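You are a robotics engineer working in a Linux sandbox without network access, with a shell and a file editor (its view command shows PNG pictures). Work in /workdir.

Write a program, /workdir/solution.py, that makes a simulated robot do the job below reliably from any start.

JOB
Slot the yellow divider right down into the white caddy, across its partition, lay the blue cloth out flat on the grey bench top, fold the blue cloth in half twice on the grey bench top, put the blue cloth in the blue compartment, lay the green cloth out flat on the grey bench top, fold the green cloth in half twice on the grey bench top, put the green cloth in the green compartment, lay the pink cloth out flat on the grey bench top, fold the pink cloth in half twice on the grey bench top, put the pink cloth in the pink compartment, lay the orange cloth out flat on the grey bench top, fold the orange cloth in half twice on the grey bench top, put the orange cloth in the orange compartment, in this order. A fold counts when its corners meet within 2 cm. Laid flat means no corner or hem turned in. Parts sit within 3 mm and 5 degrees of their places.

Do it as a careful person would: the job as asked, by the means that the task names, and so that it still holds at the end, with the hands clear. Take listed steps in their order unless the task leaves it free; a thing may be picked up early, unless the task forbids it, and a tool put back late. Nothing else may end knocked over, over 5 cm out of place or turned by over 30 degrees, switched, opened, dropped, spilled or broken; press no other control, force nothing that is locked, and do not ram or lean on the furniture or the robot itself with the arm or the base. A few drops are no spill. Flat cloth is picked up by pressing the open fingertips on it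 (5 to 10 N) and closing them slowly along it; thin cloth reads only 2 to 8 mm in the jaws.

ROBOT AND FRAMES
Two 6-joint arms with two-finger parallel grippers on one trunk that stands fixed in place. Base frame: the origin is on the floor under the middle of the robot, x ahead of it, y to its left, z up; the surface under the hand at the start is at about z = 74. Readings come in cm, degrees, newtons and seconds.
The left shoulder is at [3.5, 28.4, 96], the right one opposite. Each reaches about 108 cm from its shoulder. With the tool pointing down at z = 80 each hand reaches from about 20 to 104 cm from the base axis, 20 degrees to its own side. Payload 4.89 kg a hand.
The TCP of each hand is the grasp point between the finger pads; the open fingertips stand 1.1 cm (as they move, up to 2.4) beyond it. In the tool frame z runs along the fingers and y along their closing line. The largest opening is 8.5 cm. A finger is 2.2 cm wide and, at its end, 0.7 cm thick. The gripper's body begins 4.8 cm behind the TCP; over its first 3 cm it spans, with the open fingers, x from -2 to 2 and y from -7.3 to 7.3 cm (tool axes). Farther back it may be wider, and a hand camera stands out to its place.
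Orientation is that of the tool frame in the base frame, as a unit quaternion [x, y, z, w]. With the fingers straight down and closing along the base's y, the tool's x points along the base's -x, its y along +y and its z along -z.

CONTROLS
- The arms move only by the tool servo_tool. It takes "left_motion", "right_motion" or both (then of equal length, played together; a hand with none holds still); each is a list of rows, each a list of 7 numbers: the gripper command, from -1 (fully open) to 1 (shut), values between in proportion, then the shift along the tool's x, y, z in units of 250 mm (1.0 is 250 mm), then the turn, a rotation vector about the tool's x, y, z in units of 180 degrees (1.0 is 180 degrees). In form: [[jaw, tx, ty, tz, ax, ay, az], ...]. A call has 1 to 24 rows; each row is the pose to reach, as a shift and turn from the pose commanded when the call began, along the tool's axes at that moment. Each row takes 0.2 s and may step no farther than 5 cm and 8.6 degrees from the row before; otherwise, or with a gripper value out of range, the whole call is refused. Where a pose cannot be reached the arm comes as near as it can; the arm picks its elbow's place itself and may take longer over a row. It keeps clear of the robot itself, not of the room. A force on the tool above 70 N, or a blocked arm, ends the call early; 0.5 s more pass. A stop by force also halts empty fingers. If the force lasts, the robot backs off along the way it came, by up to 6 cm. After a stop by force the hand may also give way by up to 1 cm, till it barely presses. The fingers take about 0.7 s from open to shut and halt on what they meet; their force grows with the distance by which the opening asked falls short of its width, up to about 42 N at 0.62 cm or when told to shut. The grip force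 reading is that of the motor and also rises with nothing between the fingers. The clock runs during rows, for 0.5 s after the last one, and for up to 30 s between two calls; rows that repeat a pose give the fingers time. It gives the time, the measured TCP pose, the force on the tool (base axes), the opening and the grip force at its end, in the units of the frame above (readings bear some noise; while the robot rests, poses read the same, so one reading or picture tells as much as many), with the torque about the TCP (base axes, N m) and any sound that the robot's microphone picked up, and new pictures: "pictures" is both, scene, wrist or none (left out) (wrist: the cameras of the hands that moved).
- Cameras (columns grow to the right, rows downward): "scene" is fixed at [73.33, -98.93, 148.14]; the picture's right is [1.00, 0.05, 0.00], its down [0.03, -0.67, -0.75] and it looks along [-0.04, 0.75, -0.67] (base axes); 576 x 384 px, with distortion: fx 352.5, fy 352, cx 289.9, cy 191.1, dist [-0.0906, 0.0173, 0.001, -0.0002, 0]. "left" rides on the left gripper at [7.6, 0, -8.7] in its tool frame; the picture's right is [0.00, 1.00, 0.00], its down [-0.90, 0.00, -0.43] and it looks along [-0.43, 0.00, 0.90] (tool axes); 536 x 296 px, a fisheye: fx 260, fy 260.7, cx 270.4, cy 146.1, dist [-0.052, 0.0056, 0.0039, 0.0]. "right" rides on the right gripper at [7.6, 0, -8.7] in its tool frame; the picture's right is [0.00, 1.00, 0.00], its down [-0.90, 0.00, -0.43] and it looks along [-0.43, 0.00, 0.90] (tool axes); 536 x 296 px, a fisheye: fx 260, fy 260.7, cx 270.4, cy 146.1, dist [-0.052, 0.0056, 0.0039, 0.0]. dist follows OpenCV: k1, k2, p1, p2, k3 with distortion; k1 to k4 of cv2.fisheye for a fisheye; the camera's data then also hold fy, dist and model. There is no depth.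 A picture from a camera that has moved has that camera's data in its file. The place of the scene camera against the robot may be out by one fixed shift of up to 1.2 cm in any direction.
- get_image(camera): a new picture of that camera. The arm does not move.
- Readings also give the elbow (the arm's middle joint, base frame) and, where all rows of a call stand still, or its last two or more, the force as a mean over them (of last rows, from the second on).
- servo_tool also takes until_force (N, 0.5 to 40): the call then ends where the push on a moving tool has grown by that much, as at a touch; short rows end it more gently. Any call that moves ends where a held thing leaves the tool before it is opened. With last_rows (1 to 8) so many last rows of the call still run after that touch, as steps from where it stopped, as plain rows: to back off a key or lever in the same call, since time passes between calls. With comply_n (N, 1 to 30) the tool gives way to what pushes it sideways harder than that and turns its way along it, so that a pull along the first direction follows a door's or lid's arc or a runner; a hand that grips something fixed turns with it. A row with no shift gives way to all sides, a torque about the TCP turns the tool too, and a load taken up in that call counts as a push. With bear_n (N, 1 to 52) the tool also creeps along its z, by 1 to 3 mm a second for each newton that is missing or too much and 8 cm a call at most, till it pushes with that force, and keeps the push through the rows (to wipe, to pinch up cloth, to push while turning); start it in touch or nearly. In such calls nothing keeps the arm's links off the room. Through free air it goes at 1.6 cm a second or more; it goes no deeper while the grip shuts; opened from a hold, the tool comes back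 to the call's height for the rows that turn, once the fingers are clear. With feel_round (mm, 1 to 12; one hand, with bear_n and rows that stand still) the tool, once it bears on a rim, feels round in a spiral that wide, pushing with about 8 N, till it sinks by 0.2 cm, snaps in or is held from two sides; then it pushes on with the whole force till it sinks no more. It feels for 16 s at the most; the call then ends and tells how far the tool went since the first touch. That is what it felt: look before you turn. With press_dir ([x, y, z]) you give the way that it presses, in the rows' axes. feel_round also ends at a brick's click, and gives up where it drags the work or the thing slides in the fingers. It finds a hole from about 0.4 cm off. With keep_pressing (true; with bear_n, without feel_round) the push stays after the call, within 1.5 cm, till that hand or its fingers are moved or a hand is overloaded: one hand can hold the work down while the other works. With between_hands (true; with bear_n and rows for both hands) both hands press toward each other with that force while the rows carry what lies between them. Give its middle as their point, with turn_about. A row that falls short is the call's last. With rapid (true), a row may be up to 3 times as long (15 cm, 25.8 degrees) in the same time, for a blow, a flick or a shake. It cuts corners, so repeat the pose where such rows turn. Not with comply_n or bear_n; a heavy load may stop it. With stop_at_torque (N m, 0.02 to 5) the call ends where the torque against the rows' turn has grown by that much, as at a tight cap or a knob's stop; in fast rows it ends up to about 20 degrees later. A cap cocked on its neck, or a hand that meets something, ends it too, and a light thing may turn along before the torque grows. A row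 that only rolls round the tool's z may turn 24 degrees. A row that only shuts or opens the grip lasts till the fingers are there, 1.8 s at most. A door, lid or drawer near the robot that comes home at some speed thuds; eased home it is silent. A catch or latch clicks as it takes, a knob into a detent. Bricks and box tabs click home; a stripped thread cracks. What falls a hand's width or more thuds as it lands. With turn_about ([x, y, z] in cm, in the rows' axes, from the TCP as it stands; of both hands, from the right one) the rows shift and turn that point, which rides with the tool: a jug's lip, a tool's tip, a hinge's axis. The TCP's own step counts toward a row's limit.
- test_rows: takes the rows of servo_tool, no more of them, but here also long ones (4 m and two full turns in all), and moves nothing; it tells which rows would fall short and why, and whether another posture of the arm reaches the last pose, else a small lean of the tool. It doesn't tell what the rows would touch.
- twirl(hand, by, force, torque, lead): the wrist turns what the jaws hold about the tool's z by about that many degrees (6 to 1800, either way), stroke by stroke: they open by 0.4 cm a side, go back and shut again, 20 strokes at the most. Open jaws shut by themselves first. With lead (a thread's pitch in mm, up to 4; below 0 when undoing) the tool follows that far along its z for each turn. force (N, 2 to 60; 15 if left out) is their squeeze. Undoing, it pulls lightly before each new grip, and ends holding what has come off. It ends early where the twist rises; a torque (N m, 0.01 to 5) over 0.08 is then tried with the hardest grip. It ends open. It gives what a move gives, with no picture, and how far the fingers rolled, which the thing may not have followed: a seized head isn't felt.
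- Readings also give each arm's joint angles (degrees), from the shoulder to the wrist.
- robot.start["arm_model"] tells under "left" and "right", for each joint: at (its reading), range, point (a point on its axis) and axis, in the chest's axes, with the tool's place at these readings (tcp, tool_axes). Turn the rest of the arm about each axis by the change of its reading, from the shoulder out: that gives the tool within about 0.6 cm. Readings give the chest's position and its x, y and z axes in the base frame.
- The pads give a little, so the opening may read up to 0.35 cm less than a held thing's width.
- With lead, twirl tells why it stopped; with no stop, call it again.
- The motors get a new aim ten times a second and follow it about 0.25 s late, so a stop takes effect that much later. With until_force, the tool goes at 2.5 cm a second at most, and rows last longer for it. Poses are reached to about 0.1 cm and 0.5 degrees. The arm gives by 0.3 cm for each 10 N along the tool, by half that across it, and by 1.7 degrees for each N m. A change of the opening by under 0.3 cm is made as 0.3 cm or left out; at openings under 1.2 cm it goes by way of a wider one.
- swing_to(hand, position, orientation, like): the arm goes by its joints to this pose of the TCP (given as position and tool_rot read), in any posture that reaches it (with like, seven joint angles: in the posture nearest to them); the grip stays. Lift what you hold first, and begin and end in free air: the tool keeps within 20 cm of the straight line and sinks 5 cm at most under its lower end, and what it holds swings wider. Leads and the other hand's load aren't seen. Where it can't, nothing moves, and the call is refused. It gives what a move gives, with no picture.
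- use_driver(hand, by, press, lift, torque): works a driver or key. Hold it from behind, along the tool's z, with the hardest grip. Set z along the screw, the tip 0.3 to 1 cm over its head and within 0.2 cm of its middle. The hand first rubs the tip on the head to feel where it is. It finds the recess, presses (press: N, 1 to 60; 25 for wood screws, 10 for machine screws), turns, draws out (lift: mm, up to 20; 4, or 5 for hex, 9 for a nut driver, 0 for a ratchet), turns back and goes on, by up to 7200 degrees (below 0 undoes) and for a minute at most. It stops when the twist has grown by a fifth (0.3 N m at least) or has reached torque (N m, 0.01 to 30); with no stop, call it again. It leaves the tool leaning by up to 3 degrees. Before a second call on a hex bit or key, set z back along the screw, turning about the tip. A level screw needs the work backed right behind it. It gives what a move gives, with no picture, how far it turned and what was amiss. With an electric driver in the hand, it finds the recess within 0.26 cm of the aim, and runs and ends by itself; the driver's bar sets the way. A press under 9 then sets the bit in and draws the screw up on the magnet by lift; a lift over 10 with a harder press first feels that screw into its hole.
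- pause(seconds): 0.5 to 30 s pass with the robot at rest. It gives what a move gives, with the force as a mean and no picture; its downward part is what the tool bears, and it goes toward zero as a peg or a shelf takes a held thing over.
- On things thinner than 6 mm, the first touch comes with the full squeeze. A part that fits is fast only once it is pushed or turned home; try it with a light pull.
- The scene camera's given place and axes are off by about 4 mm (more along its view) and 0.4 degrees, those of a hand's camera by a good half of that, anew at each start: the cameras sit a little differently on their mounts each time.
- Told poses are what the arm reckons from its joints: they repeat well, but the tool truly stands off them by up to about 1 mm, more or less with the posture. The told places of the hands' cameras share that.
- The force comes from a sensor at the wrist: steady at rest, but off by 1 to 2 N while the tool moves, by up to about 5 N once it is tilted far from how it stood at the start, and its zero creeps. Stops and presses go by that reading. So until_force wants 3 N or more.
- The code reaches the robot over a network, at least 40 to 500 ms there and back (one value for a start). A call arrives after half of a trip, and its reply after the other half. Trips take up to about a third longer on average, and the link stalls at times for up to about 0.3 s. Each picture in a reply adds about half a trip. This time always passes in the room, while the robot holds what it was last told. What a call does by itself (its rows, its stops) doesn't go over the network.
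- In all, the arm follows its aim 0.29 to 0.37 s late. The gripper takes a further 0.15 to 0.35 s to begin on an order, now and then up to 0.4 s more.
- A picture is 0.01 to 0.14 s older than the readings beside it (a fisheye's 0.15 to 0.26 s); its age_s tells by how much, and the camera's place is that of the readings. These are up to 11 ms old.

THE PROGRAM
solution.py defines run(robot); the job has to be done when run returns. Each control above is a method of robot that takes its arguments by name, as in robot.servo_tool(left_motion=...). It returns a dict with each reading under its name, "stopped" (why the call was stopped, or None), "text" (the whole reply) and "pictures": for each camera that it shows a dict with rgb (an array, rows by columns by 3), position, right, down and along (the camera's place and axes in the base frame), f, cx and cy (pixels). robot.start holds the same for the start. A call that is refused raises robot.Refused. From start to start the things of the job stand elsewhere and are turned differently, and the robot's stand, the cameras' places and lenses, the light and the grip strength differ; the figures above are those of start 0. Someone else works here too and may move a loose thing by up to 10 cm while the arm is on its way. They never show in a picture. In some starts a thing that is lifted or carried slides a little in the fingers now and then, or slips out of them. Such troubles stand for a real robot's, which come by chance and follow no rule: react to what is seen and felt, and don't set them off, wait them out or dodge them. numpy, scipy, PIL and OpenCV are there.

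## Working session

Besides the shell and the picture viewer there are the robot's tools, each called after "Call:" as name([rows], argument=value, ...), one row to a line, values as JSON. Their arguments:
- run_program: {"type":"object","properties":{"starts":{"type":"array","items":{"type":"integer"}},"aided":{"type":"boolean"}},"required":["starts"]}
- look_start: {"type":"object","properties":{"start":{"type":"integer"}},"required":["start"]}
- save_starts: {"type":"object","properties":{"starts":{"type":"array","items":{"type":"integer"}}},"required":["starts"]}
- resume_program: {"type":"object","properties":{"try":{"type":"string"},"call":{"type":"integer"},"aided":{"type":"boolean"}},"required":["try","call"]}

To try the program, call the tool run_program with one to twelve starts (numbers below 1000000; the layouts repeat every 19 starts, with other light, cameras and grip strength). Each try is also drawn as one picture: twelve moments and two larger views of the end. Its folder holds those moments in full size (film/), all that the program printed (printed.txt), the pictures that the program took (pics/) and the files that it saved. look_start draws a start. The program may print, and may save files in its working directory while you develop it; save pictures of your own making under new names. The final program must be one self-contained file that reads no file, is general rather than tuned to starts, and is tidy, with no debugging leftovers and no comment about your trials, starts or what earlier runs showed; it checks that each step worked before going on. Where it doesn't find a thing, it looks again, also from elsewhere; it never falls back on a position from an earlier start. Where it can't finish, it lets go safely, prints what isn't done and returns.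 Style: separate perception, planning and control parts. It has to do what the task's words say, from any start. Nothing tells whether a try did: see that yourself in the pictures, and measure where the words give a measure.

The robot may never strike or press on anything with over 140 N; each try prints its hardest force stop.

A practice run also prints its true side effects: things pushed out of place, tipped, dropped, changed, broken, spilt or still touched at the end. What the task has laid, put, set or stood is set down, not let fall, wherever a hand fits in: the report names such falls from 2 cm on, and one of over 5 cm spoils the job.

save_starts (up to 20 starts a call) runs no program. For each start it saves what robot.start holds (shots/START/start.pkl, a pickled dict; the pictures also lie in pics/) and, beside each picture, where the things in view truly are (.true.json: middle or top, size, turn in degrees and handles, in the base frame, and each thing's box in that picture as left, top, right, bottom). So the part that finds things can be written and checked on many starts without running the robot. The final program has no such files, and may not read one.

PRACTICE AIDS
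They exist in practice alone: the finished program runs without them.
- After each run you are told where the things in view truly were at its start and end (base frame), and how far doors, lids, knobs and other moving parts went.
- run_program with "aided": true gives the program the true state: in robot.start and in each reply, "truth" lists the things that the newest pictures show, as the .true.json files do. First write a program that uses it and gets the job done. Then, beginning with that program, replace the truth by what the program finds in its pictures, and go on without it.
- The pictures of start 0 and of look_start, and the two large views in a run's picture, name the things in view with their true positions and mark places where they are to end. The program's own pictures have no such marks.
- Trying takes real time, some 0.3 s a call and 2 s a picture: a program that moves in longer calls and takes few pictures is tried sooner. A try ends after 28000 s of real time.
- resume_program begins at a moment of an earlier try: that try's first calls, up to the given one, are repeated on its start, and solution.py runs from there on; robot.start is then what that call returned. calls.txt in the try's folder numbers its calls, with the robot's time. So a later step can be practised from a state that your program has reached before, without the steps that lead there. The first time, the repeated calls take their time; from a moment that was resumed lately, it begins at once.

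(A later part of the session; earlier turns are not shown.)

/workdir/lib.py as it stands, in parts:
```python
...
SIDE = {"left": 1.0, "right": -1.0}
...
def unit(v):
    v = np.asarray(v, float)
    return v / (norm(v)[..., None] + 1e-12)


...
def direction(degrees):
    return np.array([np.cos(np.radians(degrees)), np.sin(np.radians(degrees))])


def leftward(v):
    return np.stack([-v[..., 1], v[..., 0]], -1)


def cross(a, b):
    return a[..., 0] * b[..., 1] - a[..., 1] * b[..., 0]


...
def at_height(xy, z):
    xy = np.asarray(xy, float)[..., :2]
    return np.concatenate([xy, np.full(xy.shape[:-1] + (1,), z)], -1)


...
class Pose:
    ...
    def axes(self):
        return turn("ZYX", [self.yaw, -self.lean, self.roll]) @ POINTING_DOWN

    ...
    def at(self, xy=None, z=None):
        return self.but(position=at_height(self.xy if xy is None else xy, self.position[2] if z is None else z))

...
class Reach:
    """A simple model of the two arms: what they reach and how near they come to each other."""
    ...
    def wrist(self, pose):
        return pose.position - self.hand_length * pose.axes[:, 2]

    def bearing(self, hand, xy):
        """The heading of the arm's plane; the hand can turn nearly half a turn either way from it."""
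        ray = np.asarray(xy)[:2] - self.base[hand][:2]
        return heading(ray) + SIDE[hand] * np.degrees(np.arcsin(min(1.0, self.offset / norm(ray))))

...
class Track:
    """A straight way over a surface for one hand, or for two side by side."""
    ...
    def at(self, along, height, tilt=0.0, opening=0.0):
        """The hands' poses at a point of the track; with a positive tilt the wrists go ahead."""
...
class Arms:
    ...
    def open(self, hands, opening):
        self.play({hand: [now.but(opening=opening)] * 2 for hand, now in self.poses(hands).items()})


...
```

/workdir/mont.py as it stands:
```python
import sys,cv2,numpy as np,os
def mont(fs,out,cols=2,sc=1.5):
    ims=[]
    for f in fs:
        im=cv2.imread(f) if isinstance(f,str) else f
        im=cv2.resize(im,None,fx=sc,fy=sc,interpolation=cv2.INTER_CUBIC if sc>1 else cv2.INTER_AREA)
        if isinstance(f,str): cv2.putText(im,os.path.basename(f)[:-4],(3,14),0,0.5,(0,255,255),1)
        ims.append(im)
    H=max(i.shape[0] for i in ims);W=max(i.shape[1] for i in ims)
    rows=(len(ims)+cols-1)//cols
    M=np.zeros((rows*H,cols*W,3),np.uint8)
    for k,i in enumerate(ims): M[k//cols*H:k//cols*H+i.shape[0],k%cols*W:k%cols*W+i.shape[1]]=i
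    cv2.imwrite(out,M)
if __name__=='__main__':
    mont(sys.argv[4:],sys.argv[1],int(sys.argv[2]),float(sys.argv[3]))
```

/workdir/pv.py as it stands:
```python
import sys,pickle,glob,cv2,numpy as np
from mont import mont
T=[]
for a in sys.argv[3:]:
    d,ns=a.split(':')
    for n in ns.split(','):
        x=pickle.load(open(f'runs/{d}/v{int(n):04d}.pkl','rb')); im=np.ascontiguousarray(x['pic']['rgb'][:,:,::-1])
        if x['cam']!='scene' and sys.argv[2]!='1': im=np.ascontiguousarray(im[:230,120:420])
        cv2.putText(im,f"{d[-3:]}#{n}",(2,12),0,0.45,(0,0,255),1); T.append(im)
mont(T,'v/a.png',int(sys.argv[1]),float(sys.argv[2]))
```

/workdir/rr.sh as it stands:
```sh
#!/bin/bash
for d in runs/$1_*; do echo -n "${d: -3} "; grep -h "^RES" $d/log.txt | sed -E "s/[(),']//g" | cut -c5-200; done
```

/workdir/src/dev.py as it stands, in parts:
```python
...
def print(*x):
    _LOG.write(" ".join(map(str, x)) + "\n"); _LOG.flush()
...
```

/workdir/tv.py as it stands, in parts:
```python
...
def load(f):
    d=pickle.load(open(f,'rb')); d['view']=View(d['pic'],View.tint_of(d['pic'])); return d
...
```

```bash
cd /workdir && ./rr.sh 044 2>&1 | head -120
```

```text
209 1.8 edge -0.1 60 0 left
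  slid 63 [-1.6 -0.2 1.1] [-1.4 0.3 0.9] [23.9 -0.0 0.1] [23.3 0.3 1.4]
  shut 68 0.23 [-1.5 -0.2 1.7] [-1.3 0.2 1.4]
FLIP 75 M 1.1 1.2 [0.5 0.8 -0.3][-0.2 0.1 0.0] z[1.0 0.7 0.3 0.1] E-0.3 top 1.9
  slid 88 [-2.0 -0.1 0.3] [-1.7 0.2 0.7] [-1.1 0.0 -0.1] [-0.8 0.0 0.1]
  shut 93 0.41 [-2.2 -0.8 3.1] [-2.0 -1.0 3.2] [-1.7 -0.7 1.6] [-1.5 -0.9 1.5]
END 102 46 55 0.41 M 1.9 1.9 [0.5 0.6 0.4][1.4 1.8 0.3] z[1.1 0.8 0.5 0.5] 2.6 E0.2 [-1.5 0.1]
211 2.4 edge 0.03 50 0 left
  slid 53 [-2.2 0.7 -1.0] [-2.0 1.0 -0.9] [23.1 -0.0 0.1] [22.4 -0.1 0.5]
  shut 58 0.27 [-2.4 0.9 2.0] [-2.1 1.3 1.5]
FLIP 65 M 1.1 1.2 [0.1 0.7 -0.4][0.0 0.4 0.2] z[0.7 0.6 0.2 0.1] E-0.2 top 2.0
  slid 85 [-2.6 -0.4 0.0] [-1.9 -0.1 0.4] [-1.8 0.0 -0.5] [-1.4 -0.2 0.0]
  shut 91 0.41 [-2.3 -1.2 3.2] [-1.5 -1.5 3.6] [-1.5 -0.3 2.2] [-1.2 -0.8 2.6]
END 100 46 65 0.41 M 1.3 1.3 [0.0 0.2 0.0][0.1 0.9 -0.4] z[1.6 1.1 1.2 0.7] 5.4 E1.6 [-2.3 -0.1]
212 1.8 edge -0.11 48 20 right
  slid 65 [-1.6 -0.2 0.2] [-2.0 0.0 -0.5] [23.5 0.0 0.8] [23.3 -0.4 0.9]
  shut 70 0.29 [-1.1 0.1 2.4] [-1.5 0.6 1.9]
FLIP 77 M 2.2 2.2 [1.8 1.9 -0.2][0.6 1.0 0.2] z[0.4 0.1 0.2 0.1] E0.1 top 1.3
de_out     raise Trouble"the arms cannot work at the benchs edge" <run_path>.Trouble: the arms cannot work at the benchs edge 
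213 2.1 edge -0.08 48 10 left
  slid 55 [-1.9 -0.0 0.1] [-2.0 0.3 0.0] [23.5 -0.0 0.1] [22.7 -0.2 0.2]
  shut 60 0.24 [-2.1 0.9 1.6] [-2.1 1.3 1.1]
FLIP 67 M 4.2 4.2 [3.6 4.0 -0.2][-0.2 0.0 0.2] z[0.3 0.1 0.2 0.1] E0.7 top 2.0
de_out     raise Trouble"the arms cannot work at the benchs edge" <run_path>.Trouble: the arms cannot work at the benchs edge 
215   File "solution.py" line 1821 in lay_flat     raise Trouble"it would not lie flat" <run_path>.Trouble: it would not lie flat 
216 1.8 edge -0.1 60 0 left
  slid 56 [-1.9 0.3 1.1] [-1.7 0.1 0.9] [23.8 -0.0 0.1] [23.0 -0.2 0.3]
  shut 61 0.23 [-1.7 -0.1 1.6] [-1.5 0.1 1.4]
FLIP 68 M 0.8 1.1 [-0.1 0.3 -0.4][0.1 0.4 0.1] z[1.2 0.9 0.2 0.1] E-0.4 top 1.7
  slid 76 [-2.5 -0.5 0.3] [-2.0 -0.3 0.7] [-2.0 0.0 -0.6] [-1.8 -0.2 -0.1]
  shut 82 0.4 [-2.2 -0.4 2.3] [-1.9 -0.5 2.3] [-1.8 0.1 1.7] [-1.6 -0.2 1.9]
END 91 56 55 0.4 M 0.9 1.2 [-0.3 -0.4 -0.1][-0.8 -0.2 -0.3] z[1.4 1.2 0.7 0.5] 1.9 E0.5 [-1.3 -1.4]
218 2.1 edge 0.07 48 10 right
  slid 59 [-1.6 -0.4 0.2] [-2.1 0.1 -1.0] [23.2 0.0 1.0] [23.6 -0.2 1.2]
  shut 64 0.24 [-0.8 0.1 1.9] [-1.4 0.8 1.4]
FLIP 71 M 1.3 1.6 [1.3 0.8 0.4][-0.3 0.6 0.2] z[1.0 0.8 0.3 0.2] E-0.3 top 2.0
de_out     raise Trouble"the arms cannot work at the benchs edge" <run_path>.Trouble: the arms cannot work at the benchs edge 
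220 2.4 edge 0.13 60 0 left
  slid 52 [-2.1 -0.1 0.7] [-1.6 0.4 0.6] [23.9 -0.0 0.1] [23.1 -0.2 0.4]
  shut 57 0.28 [-1.9 0.1 1.9] [-1.4 0.5 1.5]
FLIP 64 M 1.3 1.3 [0.1 0.7 -0.6][0.0 0.4 0.2] z[0.7 0.2 0.2 0.1] E-0.3 top 2.1
  slid 76 [-2.4 -0.4 0.1] [-1.7 -0.1 0.6] [-1.6 0.0 -0.4] [-1.0 -0.2 0.2]
  shut 82 0.39 [-2.5 -1.2 3.2] [-1.9 -1.7 3.4] [-1.4 -0.5 2.1] [-1.1 -1.3 2.5]
END 91 46 55 0.39 M 1.5 1.5 [-0.3 -0.2 -0.4][-0.5 0.2 -1.3] z[1.0 0.7 0.6 0.5] 2.4 E0.2 [-1.8 0.3]
222 1.8 edge 0.0 60 0 right
  slid 52 [-0.4 0.2 1.9] [-1.7 -0.5 -0.2] [23.8 0.0 1.0] [23.9 -0.1 1.2]
  shut 57 0.23 [-0.7 -0.5 1.7] [-1.4 -0.3 1.5]
FLIP 64 M 1.2 1.7 [1.1 1.0 0.1][0.4 0.5 0.0] z[1.3 0.1 0.3 0.1] E-0.2 top 1.8
  slid 72 [-1.6 -1.0 -0.6] [-1.8 -1.0 0.6] [-1.2 0.0 -0.3] [-1.2 0.0 -0.2]
  shut 77 0.36 [-0.9 -1.1 0.6] [-2.0 -1.2 2.1] [-0.8 -0.2 0.8] [-1.1 -0.2 1.0]
END 86 56 55 0.36 M 0.8 1.3 [-0.4 -0.6 0.0][0.7 0.3 0.1] z[1.7 0.5 0.9 0.8] 2.1 E1.6 [-1.2 -1.7]
226 2.1 edge 0.0 48 10 left
  slid 61 [-2.1 -0.3 1.2] [-1.6 -0.0 1.0] [23.8 -0.0 0.2] [22.9 0.4 1.9]
  shut 66 0.22 [-2.0 -0.4 2.9] [-1.3 -0.3 2.5]
FLIP 73 M 4.0 4.0 [3.0 3.4 -0.4][1.7 1.6 0.5] z[0.9 0.4 0.2 0.1] E1.9 top 2.3
de_out     raise Trouble"the arms cannot work at the benchs edge" <run_path>.Trouble: the arms cannot work at the benchs edge 
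227 2.4 edge 0.2 60 0 right
  slid 60 [-2.0 0.0 1.0] [-2.3 0.1 -1.2] [22.8 0.0 0.7] [23.0 -0.5 0.9]
  shut 65 0.23 [-1.9 -0.2 1.7] [-2.4 0.4 1.3]
FLIP 72 M 1.0 1.2 [0.9 0.9 0.4][0.4 0.4 0.5] z[0.7 0.4 0.1 0.1] E-0.4 top 1.5
  slid 80 [-1.9 -0.9 -0.1] [-1.9 -0.9 0.2] [-1.5 0.0 -0.4] [-1.9 -0.4 -0.4]
  shut 85 0.44 [-1.7 -1.0 2.1] [-1.7 -1.0 2.2] [-1.3 0.0 1.2] [-1.7 -0.4 1.7]
END 94 56 55 0.4 M 0.6 0.9 [-0.3 -0.6 -0.3][0.0 0.2 0.3] z[1.4 0.9 0.6 0.5] 1.7 E0.6 [-1.3 -1.4]
229  "solution.py" line 1482 in choose     raise Trouble"the arms cannot get at it" <run_path>.Trouble: the arms cannot get at it 
```

```bash
cd /workdir && cat src/dev.py src/dev2.py src/dev3.py; cat src/x31.py
```

```text
# ---- dev only
import time as _time, pickle as _pickle, traceback as _tb
_LOG = open("log.txt", "w"); _T0 = _time.time(); TRUTH = {}; _N = [0]
def print(*x):
    _LOG.write(" ".join(map(str, x)) + "\n"); _LOG.flush()
np.set_printoptions(precision=2, suppress=True, linewidth=200)
def which(robot):
    t = robot.start["truth"]; t = t.get("things") if isinstance(t, dict) else t
    x, y, _ = next(q for q in t if q["name"] == "white cloth caddy")["centre"]; return round(x - 64), round(y + 42)
def _note(r):
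    t = r.get("truth")
    if t:
        for x in (t.get("things") if isinstance(t, dict) else t): TRUTH[x["name"]] = x
class Stop(BaseException): pass
CAP = [1800]
class Spy:
    def __init__(s, robot):
        s._r = robot; s.start = robot.start; s.Refused = robot.Refused; _note(robot.start); s.last = robot.start
    def __getattr__(s, name):
        def call(**kw):
            if _time.time() - _T0 > CAP[0] and name == "test_rows": raise Stop
            _N[0] += 1
            r = getattr(s._r, name)(**kw); _note(r)
            who = ">".join(f.name for f in _tb.extract_stack()[-7:-1] if f.name not in ("play", "move", "go", "<module>", "_run_code", "_run_module_as_main", "run", "wrapped"))
            if name == "get_image":
                p = r["pictures"][kw["camera"]]
                _pickle.dump(dict(pic=p, cam=kw["camera"], truth=dict(TRUTH), who=who), open(f"v{_N[0]:04d}.pkl", "wb"))
                print(f"  #{_N[0]} {who} {kw['camera']}")
            elif name == "test_rows": print(f"  #{_N[0]} test", max(map(len, kw.values())), r["text"][:300].replace("\n", " | "))
            elif "clock" in r:
                hs = [h for h in HANDS if h + "_motion" in kw]
                extra = [e for e in r["text"].split("chest axes")[-1].split("\n")[1:] if not e.startswith("truth")]
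                print(f"  #{_N[0]} {_time.time()-_T0:.0f}s t={r['clock']} {who}", *[f"| {h[0]} {r[h+'_position']} F{r.get(h+'_mean force', r[h+'_contact_force'])} w{r[h+'_gripper_width']} g{r[h+'_grip_force']}" for h in hs], *([">>", extra] if extra else []))
            return r
        return call
def show(name):
    t = TRUTH.get(name)
    if t: print("TRUE", name, *([t["own_corners"], t["lies_open"], t["top_z"]] if "own_corners" in t else [t["centre"], t["yaw"], t.get("tilt")]))
def dist(name):
    t = TRUTH.get(name + " cloth")
    if not t or "own_corners" not in t: return "?"
    c = np.array(t["own_corners"]); return f"{[round(float(norm(c[i, :2] - c[j, :2])), 1) for i, j in ((0, 1), (1, 2), (2, 3), (3, 0), (0, 2), (1, 3))]} {(c[:, 2] - 74).round(1)} {t['lies_open']} top{round(t['top_z'] - 74, 1)}".replace(",", "")
def _after(cls, name, f):
    o = getattr(cls, name)
    def wrapped(self, *a, **k):
        r = None
        try: r = o(self, *a, **k); return r
        finally: f(self, r, *a)
    setattr(cls, name, wrapped)
def _seen(self, c, colour, height, thickness, *a):
    head = "SEE", _N[0], colour, thickness, "|", f"t{self.arms.reply['clock']:.0f}"
    if c is None: print("VAR NOCLOTH")
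    elif thickness < 0.3 and c.opened < 0.78: print(*head, round(c.opened, 2))
    else: print(*head, f"u{c.unevenness():.2f}" if thickness < 0.3 else f"{c.sides.round(1)} d{c.dent():.1f}", "| T", dist(colour))
_after(Lookout, "see_cloth", _seen)
_LOOK = [0]
_after(Arms, "look", lambda *a: _LOOK.__setitem__(0, _N[0]))
def _chosen(self, p, *a):
    if p is None: return
    f = lambda g: [(h[0], *[round(float(x), 1) for x in (*q.tips[:2], q.yaw, q.lean)]) for h, q in g.items()]
    if isinstance(p, Stroking): print("PLAN", _LOOK[0], repr(f(p.at(0, 0, 0, 1.5))), "|", "st" + "/".join(f"{heading(t.way):.0f}" for t in p.tracks))
    elif isinstance(p, Sliding): print("PLAN", _LOOK[0], repr(f({p.hand: p.first})), "|", f"slide{p.last.yaw - p.first.yaw:.0f}")
    elif isinstance(p, Clamping): print("PLAN", _LOOK[0], repr(f(p.closing()[-1])), "|", f"clamp{p.tilt}/{heading(p.tracks[-1].way):.0f}")
    else: print("PLAN", _LOOK[0], repr(f(p.grips)), "|", len(p.grips), f"way{heading(p.track.way):.0f} ", f"t{p.tilt}" * (p.tilt not in (0, 40)), f"d{p.drag}" * (p.drag == 4))
_after(Hands, "choose", _chosen)
_after(Hands, "pinch", lambda self, r, poses: print("W", [self.arms.width(h) for h in poses]))
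_after(Hands, "clamp", lambda self, r, c, *a: print("W", [self.arms.width(h) for h in c.approach()]))
_after(Hands, "stretch", lambda self, r, p: r and print("SPAN", round(r.track.span)))
_after(Hands, "slot", lambda self, r, *a: print("VAR SLOT", r and round(r, 2), self.arms.reply["clock"]))
_after(DividerStep, "feel_in_slot", lambda self, r: (print("FELT", r and (r.position, round(r.dip, 2))), show("yellow divider")))
_after(Cloth, "first_fold_error", lambda self, r, w: print(f"E{r:.2f}"))
_after(Cloth, "second_fold_error", lambda self, r, w: print(f"E{r:.2f} st{self.stagger(w):.1f}"))
_se = stowing_error
def stowing_error(view, caddy, colour, w):
    r = _se(view, caddy, colour, w); print("SEE", _N[0], colour, 1.0, f"| E{r:.2f} | T", dist(colour)); return r
def label_in_place(view, caddy, colour):
    print(f"L{view.share_of(colour, caddy.to_base(along_sides(on_label(colour, LABEL_SIDE - 1.6), 10))):.2f}"); return True
_run = run
def run(robot):
    try: _run(Spy(robot))
    except Stop: print("VAR STOP")
    except Exception: print("VAR", _tb.format_exc()[-700:])
LAY = {}
def corners_of(colour): return np.array(TRUTH[colour + " cloth"]["own_corners"])
def note_sides(colour, plan, k):
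    if colour + " cloth" not in TRUTH: return
    h, g = next(iter(plan.grips.items())); way = direction(heading(plan.track.way) - plan.track.yaws[h] + g.yaw)
    LAY[k] = (corners_of(colour)[:, :2] - np.mean([p.tips[:2] for p in plan.grips.values()], 0)) @ way
    LAY["z"] = corners_of(colour)[:, 2] - 74
def order(): return np.argsort([{(0, 0): 0, (1, 0): 1, (1, 1): 2, (0, 1): 3}[int(a > 0), int(b > 0)] for a, b in zip(LAY[1], LAY[2])])
def fmt(v): return "[" + " ".join(f"{x:.1f}" for x in v) + "]"
def layers(colour, way):
    c = corners_of(colour)[order()]; m = np.array(TRUTH[colour + " cloth"]["centre"]); q = c[:, :2] - c[0, :2]
    lat = leftward(way) * np.sign((c[:, :2].mean(0) - m[:2]) @ leftward(way))
    return f"MAX {norm(c[:, None, :2] - c[:, :2]).max():.1f} long{fmt(-q[1:] @ way)} lat{fmt(q[1:] @ lat)} z{fmt(c[:, 2] - 74)}"
_AM = {'left': {'at': [10.23, 14.58, 0.0, 92.03, 106.61, 90.01, 10.23], 'range': [[-170.0, 170.0], [-95.0, 112.0], [0.0, 0.0], [2.0, 164.0], [-66.0, 273.0], [-170.0, 170.0], [-175.0, 175.0]], 'point': [[6.0, 42.0, 0.0], [3.55, 28.42, 0.0], [3.55, 28.42, 0.0], [16.41, 39.41, 41.13], [53.37, 32.74, 29.92], [51.12, 20.24, 29.92], [60.96, 18.47, 19.92]], 'axis': [[0.0, 0.0, -1.0], [0.1776, 0.9841, 0.0], [0.0, 0.0, 0.0], [0.1776, 0.9841, 0.0], [-0.1776, -0.9841, 0.0], [0.9841, -0.1776, -0.0001], [0.0001, -0.0003, 1.0]], 'slides': [False, False, False, False, False, False, False], 'tcp': [60.96, 18.47, 5.72], 'tool_axes': [[-1.0, 0.0, 0.0001], [0.0, 1.0, 0.0003], [-0.0001, 0.0003, -1.0]]}, 'right': {'at': [-4.86, -7.1, 0.0, 104.7, 97.55, 89.95, -4.87], 'range': [[-170.0, 170.0], [-95.0, 112.0], [0.0, 0.0], [2.0, 164.0], [-66.0, 273.0], [-170.0, 170.0], [-175.0, 175.0]], 'point': [[6.0, -42.0, 0.0], [7.17, -28.25, 0.0], [7.17, -28.25, 0.0], [0.83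, -40.86, 42.17], [39.54, -44.15, 36.98], [40.62, -31.49, 36.98], [50.57, -32.33, 26.98]], 'axis': [[0.0, 0.0, 1.0], [0.0846, 0.9964, 0.0], [0.0, 0.0, 0.0], [0.0846, 0.9964, 0.0], [-0.0846, -0.9964, 0.0], [-0.9964, 0.0846, 0.0009], [-0.0009, 0.0009, -1.0]], 'slides': [False, False, False, False, False, False, False], 'tcp': [50.56, -32.32, 12.77], 'tool_axes': [[-1.0, -0.0003, 0.0009], [-0.0003, 1.0, 0.0009], [-0.0009, 0.0009, -1.0]]}}
def resumed(robot):
    robot = Spy(robot); robot.start = dict(robot.start)
    robot.start.setdefault("arm_model", _AM)
    lo = Lookout(Hands(Arms(robot), Reach(robot.start))); lo.arms.look("scene")
    lo.note_caddy(Placed(at_height(np.array(TRUTH["grey bench top"]["top"]) - [6, 29.3, 0], 74.37), 0.0)); lo.reach.bench_z = 73.92
    lo.bench.solids["stand"] = rectangle(lo.caddy.position + [0, 21, 0], 0, *STAND_SIZE)
    return lo
def explore(robot):
    H = Hands(Arms(robot), Reach(robot.start)); A, R = H.arms, H.reach
    H.travel(R.with_rests({}, A.poses()))
    def test(*stages):
        r = robot.test_rows(**A.rows(A.paths(list(stages), 100, 120)))
        return "".join(h[0] + ("" if "body" in r["text"] else "!") for h in HANDS if f"{h} hand would fall short" in r) or "."
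    def least(f):
        lo, hi = 20., 44.
        for _ in range(4):
            m = (lo + hi) / 2
            if f(m) == ".": hi = m
            else: lo = m
        return hi
    def pose(xe, y, slant, tilt, phi, spin):
        way = -direction(slant); t = Track(np.array([xe - 1.6, y, 74.]), way, {"right": slant + spin}, -1, 0, phi)
        return t.at(0, -0.3, tilt, 6)
    for tilt, phi in ((60, 0), (60, 20), (60, 35), (50, 0), (50, 20), (50, 35)):
        print("RES flip", tilt, phi, *[f"{y}:{least(lambda x: test(pose(x, y - 4, 85, tilt, phi, -90)))}" for y in (-8, -3, 2, 8)])
    for slant, tilt, spin in itertools.product((50, 65), (58, 46), (-90, 90)):
        print("RES stow", slant, tilt, spin, *[f"{y}:{least(lambda x: test(pose(x, y - 4, slant, tilt, 0, spin)))}" for y in (5, 13, 21)], "phi20", *[f"{y}:{least(lambda x: test(pose(x, y - 4, slant, tilt, 20, spin)))}" for y in (5, 13)])
    for tilt in (60, 50):
        print("RES near", tilt, *[f"{u}" + test(abreast([Track(np.array([50, SIDE[h] * (6.4 - u), 80.]), direction(95 * SIDE[h]), {h: 5 * SIDE[h]}) for h in HANDS], 0, 0, tilt, 6.5)) for u in (2.8, 3.1, 3.4, 3.7)])
def trial(robot):
    global ACROSS
    k = OFFS.index(which(robot))
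    if k == 3: return explore(robot)
    lo, s = prelude(robot); H, A = s.hands, s.arms
    ACROSS = (0,) if k % 2 else (-60, -45, 45, 60)
    doubled = first(s); edge = lo.edge; xe = 42.5 + OFFS[k][0]
    def state(tag, *hands):
        for h in hands: A.look(h)
        c = corners_of("blue") - [xe, 0, 74]
        print("\nRES  ", tag, _N[0], *[A.width(h) for h in hands], *map(fmt, c[order()] if 2 in LAY else c))
    print("\nRES edge", round(edge.position[0] - xe, 2), round(edge.yaw, 1), "way", round(heading(s.laid))); state("doubled")
    frames = [np.roll(doubled.frame, -k, 0) for k in np.argsort(doubled.sides)[:2]]; frame = min(frames, key=lambda frame: frame[:2, 0].sum())
    open_corner = unit([1, np.sign((frame[1] - frame[0]) @ s.laid)])
    plan = s.slide_out(frame, 21, lambda frame: second_folds(frame, edge))
    LAY[2] = corners_of("blue")[:, 0] - xe - 9; state("slid")
    H.travel(plan.approach()); A.follow(plan.entry(), step=0.5, until_force=8); state("entry", *HANDS)
    A.follow(plan.closing()); state("shut", *HANDS)
    A.follow(plan.ascent(), step=2.7); A.look("right")
    A.follow(plan.descent(), step=2); state("down", *HANDS)
    A.open(HANDS, RELEASE); A.move([plan.retreat()], step=1)
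    s.laid = direction(0); cloth = report(s, "FLIP", open_corner)
    hand, caddy = "right", lo.caddy
    frame = np.roll(cloth.frame, 1 - np.argmax(cloth.frame @ open_corner), 0)
    plan = s.slide_out(frame, 10, lambda frame: stowings(frame, edge, hand, caddy, "blue", s.reach)); state("slid")
    H.travel(plan.approach()); A.follow(plan.entry(), step=0.5, until_force=8); A.look(hand)
    A.follow(plan.closing()); state("shut", hand)
    A.follow(plan.ascent(), step=2.7); label_in_place(A.look(hand), caddy, "blue"); A.look("scene")
    d = plan.descent(); A.follow(d[:2], step=2); A.look(hand); A.follow(d[2:], step=2); A.look(hand); w = A.width(hand)
    A.open([hand], RELEASE); A.move([plan.retreat()], step=1)
    mid = plan.goal.origin[:2]; E = stowing_error(lo.look_down(mid, 30), caddy, "blue", plan.goal.way)
    print("\nRES END", _N[0], w, layers("blue", direction(0)), round(TRUTH["blue cloth"]["top_z"] - 74, 1), f"E{E:.1f}", fmt(np.array(TRUTH["blue cloth"]["centre"][:2]) - mid))
```

```bash
cd /workdir && grep -n -E "^  #(5[5-9]|6[0-8]) " runs/044_start213/log.txt | cut -c1-330; echo; grep -E " test " runs/044_start213/log.txt | tail -4 | cut -c1-340; ls runs/044_start213/*.pkl | tail -8
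```

```text
67:  #55 test 13 every row is in reach
73:  #56 239s t=120.9 trial>travel>follow | l [31.27, 13.49, 77.76] F[-1.4, 0.8, -0.1] w6.31 g0.0 | r [31.33, -3.59, 77.76] F[-0.3, 1.0, 0.2] w6.4 g0.1
74:  #57 242s t=124.0 trial>follow | l [31.17, 9.04, 73.8] F[-1.2, 1.3, -0.4] w6.31 g0.1 | r [31.07, 0.96, 73.89] F[-0.9, 0.4, 0.0] w6.4 g0.1
75:  #58 trial>look left
76:  #59 253s t=126.6 trial>follow | l [30.99, 10.59, 75.93] F[-2.5, -9.0, 0.6] w0.24 g26.8 | r [30.91, -0.68, 75.79] F[-3.2, 11.1, -0.3] w0.28 g26.8
77:  #60 trial>state>look left
80:  #61 272s t=132.2 trial>follow | l [43.24, 10.2, 88.35] F[-1.8, -3.1, -1.2] w0.24 g27.1 | r [42.93, -0.36, 88.18] F[-0.5, 4.0, -0.2] w0.24 g26.6
81:  #62 trial>look right
82:  #63 284s t=135.6 trial>put_down>follow | l [55.57, 10.26, 77.48] F[-2.2, -4.5, -0.6] w0.24 g27.0 | r [54.93, -0.73, 77.33] F[-0.4, 6.0, 0.4] w0.24 g27.1
83:  #64 290s t=138.0 trial>put_down>open | l [55.56, 10.18, 77.45] F[-1.55, 0.26, -0.75] w2.44 g0.0 | r [54.93, -0.64, 77.32] F[-0.93, 1.37, -0.06] w2.37 g0.0
84:  #65 293s t=139.7 trial>put_down | l [56.08, 14.45, 78.67] F[-1.9, 0.4, -0.8] w2.44 g0.0 | r [55.37, -4.85, 78.64] F[-1.0, 1.3, 0.0] w2.37 g0.1
85:  #66 296s t=143.4 see_cloth>look_down>look_from | l [46.03, 49.96, 104.07] F[-0.48, 0.19, 0.19] w8.48 g0.0 | r [46.37, 0.46, 93.62] F[-0.1, 0.21, 0.15] w8.53 g0.0
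86:  #67 see_cloth>look_down>look_from>look right
91:  #68 test 15 right hand would fall short: row 4, 5, 6 (row 4: the arm would meet the robot's body; short by 3.7 cm and 0.0 degrees; another posture of the arm reaches the last pose)

  #168 test 15 right hand would fall short: row 3, 4, 5, 6, 7 (row 3: the arm would meet the robot's body; short by 9.0 cm and 36.0 degrees; another posture of the arm reaches the last pose)
  #169 test 16 right hand would fall short: row 3, 4, 5, 6, 7 (row 3: the arm would meet the robot's body; short by 9.0 cm and 36.0 degrees; another posture of the arm reaches the last pose)
  #170 test 15 right hand would fall short: row 3, 4, 5, 6, 7 (row 3: the arm would meet the robot's body; short by 7.2 cm and 28.0 degrees; another posture of the arm reaches the last pose)
  #171 test 16 right hand would fall short: row 3, 4, 5, 6, 7 (row 3: the arm would meet the robot's body; short by 7.2 cm and 28.0 degrees; another posture of the arm reaches the last pose)
runs/044_start213/v0032.pkl
runs/044_start213/v0042.pkl
runs/044_start213/v0044.pkl
runs/044_start213/v0052.pkl
runs/044_start213/v0058.pkl
runs/044_start213/v0060.pkl
runs/044_start213/v0062.pkl
runs/044_start213/v0067.pkl
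```

```bash
cd /workdir && for s in 209 211 212 216 218 226; do echo $s; grep -E "trial>follow|put_down>follow" runs/044_start$s/log.txt | sed -n '2p;4p' | cut -d'|' -f2-; done; python3 pv.py 3 0.8 044_start213:52,60,62,67 044_start226:68,73
```

```text
209
 l [40.57, 10.81, 75.35] F[0.0, -6.7, 0.8] w0.23 g34.3 | r [40.68, -0.62, 75.31] F[1.9, 9.4, -0.8] w0.23 g35.0
 l [65.9, 10.6, 77.53] F[-0.9, -14.5, 1.6] w0.23 g34.5 | r [65.68, -0.4, 77.41] F[2.0, 17.8, 0.1] w0.23 g34.7
211
 l [35.7, 10.39, 75.73] F[-0.9, -9.6, -0.6] w0.27 g28.5 | r [35.64, -0.97, 75.71] F[-1.9, 8.9, 2.1] w0.27 g29.0
 l [59.57, 10.81, 77.29] F[-1.2, -7.9, -1.0] w0.24 g28.7 | r [60.12, -0.22, 77.44] F[-1.5, 6.6, 1.0] w0.24 g29.1
212
 l [26.16, 5.89, 75.95] F[4.1, -0.7, -2.3] w0.24 g25.1 | r [26.25, -5.41, 76.2] F[-1.4, 1.0, 5.3] w0.29 g25.7
 l [51.33, 5.71, 77.42] F[3.7, -4.4, -1.9] w0.24 g25.5 | r [50.58, -5.25, 77.36] F[-1.0, 3.8, 1.5] w0.24 g25.9
216
 l [45.6, 10.72, 75.34] F[0.2, -0.4, 0.2] w0.23 g33.0 | r [45.59, -0.97, 75.42] F[-0.2, 1.9, 2.9] w0.23 g32.7
 l [70.92, 10.51, 77.4] F[-0.3, -7.5, 1.7] w0.23 g32.5 | r [70.06, -0.37, 77.42] F[1.8, 8.7, 2.4] w0.23 g32.6
218
 l [31.04, 10.9, 75.85] F[-0.9, -3.1, 0.6] w0.24 g26.7 | r [31.06, -0.68, 75.93] F[0.5, 4.5, 1.9] w0.24 g26.3
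 l [56.31, 10.38, 77.33] F[0.0, -3.3, -0.3] w0.24 g27.3 | r [55.81, -0.71, 77.41] F[1.2, 3.6, -1.1] w0.24 g26.6
226
 l [30.97, 5.51, 75.94] F[-0.9, -6.1, 1.6] w0.22 g39.7 | r [31.03, -5.55, 75.96] F[0.3, 4.0, -1.2] w0.22 g39.7
 l [55.81, 5.58, 77.48] F[-0.4, -8.7, 0.6] w0.22 g40.6 | r [55.78, -5.66, 77.45] F[-0.1, 7.8, -0.8] w0.22 g40.0
```

View /workdir/v/a.png

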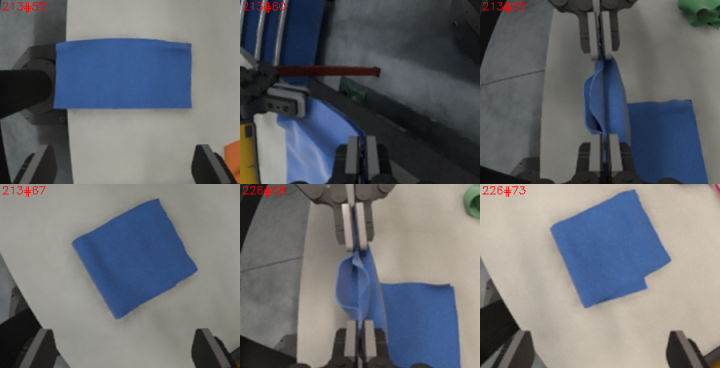

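```bash
cd /workdir && cat > t24.py <<'E'
import pickle,sys,glob,numpy as np
np.set_printoptions(precision=1,suppress=True,linewidth=200)
for a in sys.argv[1:]:
    r,ns=a.split(":"); 
    for n in ns.split(","):
        d=pickle.load(open(f"runs/{r}/v{int(n):04d}.pkl","rb")); t=d["truth"]["blue cloth"]
        c=np.array(t["own_corners"])-[0,0,74]; print(r[-3:],n,*c,"mid",np.array(t["centre"])[:2],"size",np.array(t.get("size")))
E
python3 t24.py 044_start213:52,60,62,67 044_start226:66,68,73 044_start209:68,70,75 044_start212:70,72,77 044_start211:58,60,65
```

```text
213 52 [56.  10.9  0.1] [30.5 10.6  0. ] [30.6 10.9  0.1] [55.2 11.1  0.2] mid [43.1  5.1] size None
213 60 [54.3 10.2  0.1] [30.4  9.6  1.1] [30.4 10.   1.6] [53.5 10.3  0.2] mid [41.6  4.5] size None
213 62 [54.2 10.2  0.1] [43.3  8.8 14. ] [43.3  9.4 14.2] [53.5 10.2  0.3] mid [45.5  4.4] size None
213 67 [54.3 10.2  0.1] [57.9 10.   0.3] [58.3 10.2  0.1] [54.1 10.4  0.2] mid [50.2  4.3] size None
226 66 [55.1  5.3  0.2] [31.2  6.3  2.5] [30.5  6.4  2.9] [54.1  4.9  1.9] mid [41.9  0.4] size None
226 68 [55.3  5.2  0.2] [43.5  6.1 14.9] [43.7  6.  15.4] [54.3  4.9  1.9] mid [46.   0.6] size None
226 73 [55.8  5.1  0.1] [58.8  6.8  0.9] [59.2  6.7  0.4] [55.4  5.6  0.2] mid [50.9  0.8] size None
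209 68 [65.8 11.4  0.1] [41.2 11.   1.4] [41.  11.4  1.7] [65.1 11.1  1.5] mid [53.   5.4] size None
209 70 [65.8 11.4  0.1] [53.3 10.8 14. ] [53.3 11.3 14.1] [65.1 11.1  1.5] mid [56.5  5.4] size None
209 75 [66.1 11.   0.1] [66.6 10.8  1. ] [66.9 11.1  0.7] [65.8 11.   0.3] mid [60.2  5.1] size None
212 70 [26.  -5.1  1.9] [50.  -5.2  0.8] [49.8 -5.5  0.9] [26.4 -5.6  2.4] mid [37.6  0.3] size None
212 72 [38.4 -4.4 14.2] [49.8 -5.3  0.7] [49.6 -5.5  0.8] [38.4 -5.3 14.3] mid [41.1  0.4] size None
212 77 [51.4 -6.1  0.4] [49.6 -5.5  0.1] [49.4 -5.7  0.2] [51.5 -6.5  0.1] mid [45.   0.4] size None
211 58 [60.5 11.4  0.1] [35.4 10.1  1.5] [35.1 10.5  2. ] [59.8 11.5  0.5] mid [47.7  5.2] size None
211 60 [60.5 11.4  0.1] [47.8  9.7 13.8] [47.9 10.2 14.2] [59.8 11.5  0.5] mid [51.4  5.3] size None
211 65 [60.7 12.3  0.1] [60.8 12.3  0.7] [61.4 12.7  0.6] [60.3 12.5  0.2] mid [55.2  6.2] size None
```

```bash
cd /workdir && python3 - <<'E'
import pickle
d=pickle.load(open("runs/044_start213/v0052.pkl","rb"))
for k,t in d["truth"].items():
    if "cloth" not in k or "caddy" in k: print(k,{a:b for a,b in t.items() if a not in("name","box","boxes")})
E
cat runs/044_start*/log.txt | grep -E " test .*fall short" | sed -E 's/.*test [0-9]+ //; s/short by.*//; s/: row [0-9, ]+\(/ (/' | sort | uniq -c | sort -rn | head; cat mock.py | head -70
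```

```text
yellow divider {'centre': [54.0, -21.0, 77.2], 'size': [0.4, 33.0, 5.2], 'yaw': -90.0, 'tilt': 0, 'foot_top_z': [74.6, 79.8]}
grey bench top {'top': [60.0, -12.7, 74.0], 'size': [97.0, 54.0], 'yaw': -90.0}
blue compartment {'top': [45.6, -33.6, 74.4], 'size': [16.0, 16.0], 'yaw': -90.0}
green compartment {'top': [45.6, -50.4, 74.4], 'size': [16.0, 16.0], 'yaw': -90.0}
pink compartment {'top': [62.4, -33.6, 74.4], 'size': [16.0, 16.0], 'yaw': -90.0}
orange compartment {'top': [62.4, -50.4, 74.4], 'size': [16.0, 16.0], 'yaw': -90.0}
white cloth caddy {'centre': [54.0, -42.0, 76.0], 'size': [34.0, 34.0, 4.0], 'yaw': -90.0, 'tilt': 0, 'foot_top_z': [74.0, 78.0]}
divider stand {'centre': [54.0, -21.0, 75.1], 'size': [5.0, 22.0, 2.2], 'yaw': -90.0, 'tilt': 0, 'foot_top_z': [74.0, 76.2]}
    152 right hand would fall short (row 3: the arm would meet the robot's body; 
     94 right hand would fall short (row 4: the arm would meet the robot's body; 
     86 right hand would fall short (row 5: the arm would meet the robot's body; 
     25 left hand would fall short (row 3: the arm would meet the robot's body; 
      2 left hand would fall short (row 9: the arm would meet the robot's body; 
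      2 left hand would fall short (row 8: the arm would meet the robot's body; 
      2 left hand would fall short (row 4: the arm would meet the robot's body; 
      1 left hand would fall short (row 5: the arm would meet the robot's body; 
"""Kinematic stand-in for the robot: runs solution.py to catch coding slips."""
import sys,os,pickle,copy,runpy,numpy as np,cv2
from scipy.spatial.transform import Rotation as R
S=int(sys.argv[1]); start=pickle.load(open(f'/workdir/shots/{S}/start.pkl','rb'))
OFF=np.array([(0,0),(0,5),(-5,0),(-15,0),(-10,0),(-5,0),(0,10),(5,0),(0,5),(-10,5),(0,0),(0,-5),(-10,0),(5,5),(5,5),(-5,0),(-10,5),(-10,-5),(5,-10)][S])
os.makedirs('/tmp/mock',exist_ok=True); os.chdir('/tmp/mock'); sys.path.insert(0,'/workdir'); import solution as L
rng=np.random.default_rng(S)
COL=dict(blue=(70,105,185),green=(75,150,95),pink=(205,125,155),orange=(200,105,55),yellow=(200,150,30))
cad=np.array([64,-42])+OFF; W={'div':L.Placed(np.r_[cad+[0,21],77.2],0.)}
cl={c:L.rectangle(np.array(p)+OFF,a,19,11) for c,p,a in(('blue',(55,20),80),('green',(76,32),30),('pink',(86,10),70),('orange',(87,-11),100))}
def render(pic):
    v=L.View.__new__(L.View); v.data=pic; v.place(np.zeros(6)); im=np.full((pic['rgb'].shape[0]*3,pic['rgb'].shape[1]*3,3),60,np.uint8)
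    def poly(P,c,hull=False):
        Q=np.vstack([np.linspace(a,b,40) for a,b in zip(P,np.roll(P,-1,0))]); cv2.fillPoly(im,[np.round((v.project(Q)*3+1)*8).astype(np.int32)],c,cv2.LINE_8,3)
    poly(L.at_height(L.rectangle(np.array([77.5,0])+OFF,0,70,140),74),(180,180,180))
    for c,m in L.LABELS.items():
        poly(L.at_height(L.rectangle(cad+m,0,13,13),74.45),COL[c]); poly(L.at_height(L.rectangle(cad+m,0,1.5,7),74.45),(200,200,200))
    poly(L.at_height(L.rectangle(cad+[0,21],0,22,5),74.5),(50,50,50))
    for c,P in cl.items(): poly(L.at_height(P,74.2),COL[c])
    B=W['div'].to_base(L.BOX_CORNERS*L.DIVIDER_SIZE)
    for f in((0,1,5,4),(2,3,7,6),(1,3,7,5)): poly(B[list(f)],COL['yellow'])
    return cv2.resize(im,None,fx=1/3,fy=1/3,interpolation=cv2.INTER_AREA)
class Robot:
    class Refused(Exception): pass
    def __init__(s):
        s.shut={}; s.r=dict(start); s.start=start; s.Rm={h:R.from_quat(start[h+'_tool_rot']).as_matrix() for h in L.HANDS}
        start['truth']=[dict(name='white cloth caddy',centre=[*cad,76],yaw=0)]
        for p in start['pictures'].values(): p['rgb']=render(p)
    def servo_tool(s,**k):
        r=dict(s.r); r['stopped']=None; r['pictures']={}; n=set()
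        for h in L.HANDS:
            if h+'_motion' not in k: continue
            rows=np.array(k[h+'_motion']); n.add(len(rows)); assert 1<=len(rows)<=24 and len(n)==1 and abs(rows[:,0]).max()<=1
            p0,R0=np.array(r[h+'_position']),s.Rm[h]; pp,Rp=p0,R0; j=list(r[h+'_joint angles'])
            for row in rows:
                p=p0+R0@row[1:4]*25; Rn=R0@R.from_rotvec(row[4:]*np.pi).as_matrix(); rv=R.from_matrix(Rp.T@Rn).as_rotvec(degrees=True)
                assert np.linalg.norm(p-pp)<=5 and (np.linalg.norm(rv)<=8.6 or np.linalg.norm(rv[:2])<1e-3 and abs(rv[2])<24),(p-pp,rv)
                assert not(row[0]<1 and s.shut.get(h) and p[2]>83 and 'force' not in str(s.r.get('stopped')) and s.shut[h]=='pinch'),'opened in the air'
                s.shut[h]=row[0]==1 and ('pinch' if 'bear_n' in k and rows[0,0]<1 else s.shut.get(h) or 1)
                j[-1]+=L.SIDE[h]*L.wrap(L.heading(Rn[:,0])-L.heading(Rp[:,0])); pp,Rp=p,Rn
            s.Rm[h]=Rp; r[h+'_position']=pp.round(2).tolist(); r[h+'_tool_rot']=R.from_matrix(Rp).as_quat().tolist(); r[h+'_joint angles']=j
            r[h+'_gripper_width']=max((1-rows[-1,0])*4.25,0.6)
        r['clock']=round(r['clock']+0.2*len(rows)+0.9,1)
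        if k.get('until_force') in (4,8.5): r['right_position'][2]+=1; r['stopped']='force'
        if k.get('until_force')==3 and len(k)==3: r['stopped']='force'
        s.r=r; return r
    def test_rows(s,**k): assert all(len(v)<=24 for v in k.values()); return dict(text='ok',stopped=None)
    def pause(s,seconds): return s.r
    def get_image(s,camera):
        p=dict(start['pictures'][camera])
        if camera!='scene':
            M=s.Rm[camera]; p.update(position=s.r[camera+'_position']+M@[7.6,0,-8.7],right=M@[0,1,0],down=M@[-.903,0,-.43],along=M@[-.43,0,.903])
        p['rgb']=render(p); return dict(pictures={camera:p},truth=[dict(name=c+' cloth',centre=[*P.mean(0),74.2],own_corners=L.at_height(P,74.1).round(1).tolist(),lies_open=1,top_z=75) for c,P in cl.items()])
def hook(name,f):
    o=getattr(L.Hands,name)
    def w(self,*a,**k): r=o(self,*a,**k); f(*a); return r
    setattr(L.Hands,name,w)
BAD=0.25*(len(sys.argv)>2)
def put(p,back,l,w,c=None):
    t=p.track; m=np.mean([g.xy for g in p.grips.values()],0); c=max(cl,key=lambda c:L.depth_inside(cl[c],m))
    cl[c]=L.rectangle(t.origin[:2]-back*t.way,L.heading(t.way),l,w); W['c']=c
    if BAD and c=='green' and 'p' not in W: W['p']=1; cl['pink']=L.rectangle(np.array([66,-3])+OFF,20,22,12)
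def laid(p,*a):
    if p.free<12: put(p,p.free-5.7,12.7+3*(rng.random()<BAD),25.3)
    else: put(p,p.free-12.7,*([rng.choice([25.3,22.7]),25.3] if len(p.grips)==2 else [24,14]))
hook('lay',laid)
_ch=L.Hands.choose
def choose(self,plans): W['plan']=p=_ch(self,plans); return p
L.Hands.choose=choose
_op=L.Arms.open
```

View /workdir/start0/pics/000_scene.png

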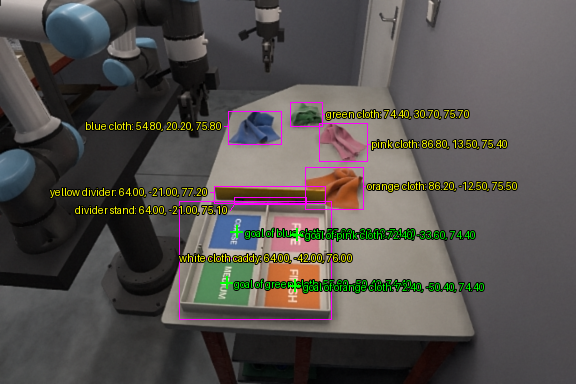

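```bash
cd /workdir && grep -h "^RES \(flip\|stow\|near\)" runs/04[23]_start213/log.txt; cat > t25.py <<'E'
from lib import *
import pickle,re,glob
np.set_printoptions(precision=1,suppress=True,linewidth=200)
R=Reach(pickle.load(open("shots/0/start.pkl","rb")))
def links(hand,pose):
    w=R.wrist(pose); f=at_height(direction(R.bearing(hand,w)),0); left=at_height(leftward(f),0)
    a=unit(np.cross(pose.axes[:,2],left)); bend=w-R.wrist_length*a
    return w,bend,bend+12.7*SIDE[hand]*left
def pose(xe, y, slant, tilt, phi, spin):
    way = -direction(slant); t = Track(np.array([xe - 1.6, y, 74.]), way, {"right": slant + spin}, -1, 0, phi)
    return t.at(0, -0.3, tilt, 6)["right"]
if __name__=="__main__":
  for l in open(glob.glob("runs/04[23]_start213/log.txt")[-1]):
    if l.startswith("RES flip"):
        p=l.split(); tilt,phi=int(p[2]),int(p[3])
        for q in p[4:]:
            y,x=map(float,q.split(":"))
            if 21.5<x<44: print(tilt,phi,y,x,*links("right",pose(x,y-4,85,tilt,phi,-90)))
E
python3 t25.py
```

```text
grep: runs/04[23]_start213/log.txt: No such file or directory
Traceback (most recent call last):
  File "/workdir/t25.py", line 13, in <module>
    for l in open(glob.glob("runs/04[23]_start213/log.txt")[-1]):
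                  ~~~~~~~~~~~~~~~~~~~~~~~~~~~~~~~~~~~~~~~~~^^^^
IndexError: list index out of range
```

```bash
cd /workdir && grep -l "RES flip" runs/04*/log.txt; ls -d runs/04[23]*; F=$(grep -l "RES flip" runs/04*/log.txt | tail -1); grep -h "RES \(flip\|stow\|near\)" $F; sed -i "s#glob.glob(\"runs/04\[23\]_start213/log.txt\")\[-1\]#\"$F\"#" t25.py; python3 t25.py
```

```text
runs/042_start212/log.txt
runs/043_start212/log.txt
runs/042_start212
runs/043_start209
runs/043_start212
runs/043_start215
runs/043_start216
runs/043_start220
runs/043_start229
RES flip 60 0 -8:36.5 -3:36.5 2:33.5 8:32.0
RES flip 60 20 -8:32.0 -3:30.5 2:29.0 8:27.5
RES flip 60 35 -8:27.5 -3:26.0 2:24.5 8:24.5
RES flip 50 0 -8:36.5 -3:33.5 2:30.5 8:26.0
RES flip 50 20 -8:30.5 -3:27.5 2:24.5 8:21.5
RES flip 50 35 -8:26.0 -3:23.0 2:21.5 8:21.5
RES stow 50 58 -90 5:42.5 13:42.5 21:41.0 phi20 5:41.0 13:38.0
RES stow 50 58 90 5:44.0 13:42.5 21:41.0 phi20 5:41.0 13:39.5
RES stow 50 46 -90 5:33.5 13:27.5 21:27.5 phi20 5:32.0 13:26.0
RES stow 50 46 90 5:27.5 13:27.5 21:27.5 phi20 5:35.0 13:29.0
RES stow 65 58 -90 5:39.5 13:38.0 21:36.5 phi20 5:35.0 13:35.0
RES stow 65 58 90 5:39.5 13:38.0 21:38.0 phi20 5:39.5 13:35.0
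RES stow 65 46 -90 5:32.0 13:24.5 21:24.5 phi20 5:27.5 13:24.5
RES stow 65 46 90 5:32.0 13:24.5 21:24.5 phi20 5:35.0 13:26.0
RES near 60 2.8. 3.1. 3.4. 3.7.
RES near 50 2.8. 3.1. 3.4. 3.7.
60 0 -8.0 36.5 [ 32.9 -34.4  89.9] [ 23.5 -32.2  92.2] [ 20.6 -44.6  92.2]
60 0 -3.0 36.5 [ 32.9 -29.4  89.9] [ 23.  -29.1  88.9] [ 22.6 -41.8  88.9]
60 0 2.0 33.5 [ 29.9 -24.4  89.9] [ 20.9 -25.9  85.9] [ 23.  -38.4  85.9]
60 0 8.0 32.0 [ 28.4 -18.4  89.9] [ 21.2 -21.3  83.7] [ 26.  -33.1  83.7]
60 20 -8.0 32.0 [ 32.9 -34.8  89.3] [ 24.7 -32.8  94.7] [ 21.7 -45.1  94.7]
60 20 -3.0 30.5 [ 31.4 -29.8  89.3] [ 21.8 -29.3  92.1] [ 21.2 -42.   92.1]
60 20 2.0 29.0 [ 29.9 -24.8  89.3] [ 20.  -26.3  88.4] [ 22.  -38.8  88.4]
60 20 8.0 27.5 [ 28.4 -18.8  89.3] [ 20.  -22.1  84.8] [ 24.7 -33.9  84.8]
60 35 -8.0 27.5 [ 31.4 -35.   87.6] [ 24.8 -33.2  94.9] [ 21.4 -45.5  94.9]
60 35 -3.0 26.0 [ 29.9 -30.   87.6] [ 21.5 -29.5  93. ] [ 20.7 -42.2  93. ]
60 35 2.0 24.5 [ 28.4 -25.   87.6] [ 18.6 -26.5  89.4] [ 20.6 -39.1  89.4]
60 35 8.0 24.5 [ 28.4 -19.   87.6] [ 19.4 -22.5  84.7] [ 24.  -34.3  84.7]
50 0 -8.0 36.5 [ 33.2 -31.8  93.2] [ 23.3 -30.6  93.6] [ 21.7 -43.2  93.6]
50 0 -3.0 33.5 [ 30.2 -26.8  93.2] [ 20.4 -27.5  91.3] [ 21.3 -40.2  91.3]
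50 0 2.0 30.5 [ 27.2 -21.8  93.2] [ 18.4 -24.4  89.2] [ 22.  -36.6  89.2]
50 0 8.0 26.0 [ 22.7 -15.8  93.2] [ 15.8 -20.1  87.4] [ 22.5 -30.9  87.4]
50 20 -8.0 30.5 [ 32.9 -32.3  92.4] [ 23.8 -31.   96.4] [ 22.  -43.6  96.4]
50 20 -3.0 27.5 [ 29.9 -27.3  92.4] [ 20.  -27.8  94.2] [ 20.7 -40.5  94.2]
50 20 2.0 24.5 [ 26.9 -22.3  92.4] [ 17.3 -25.   91.4] [ 20.7 -37.2  91.4]
50 35 -8.0 26.0 [ 32.2 -32.6  90.3] [ 24.5 -31.4  96.6] [ 22.5 -43.9  96.6]
50 35 -3.0 23.0 [ 29.2 -27.6  90.3] [ 20.3 -28.   94.8] [ 20.8 -40.7  94.8]
```

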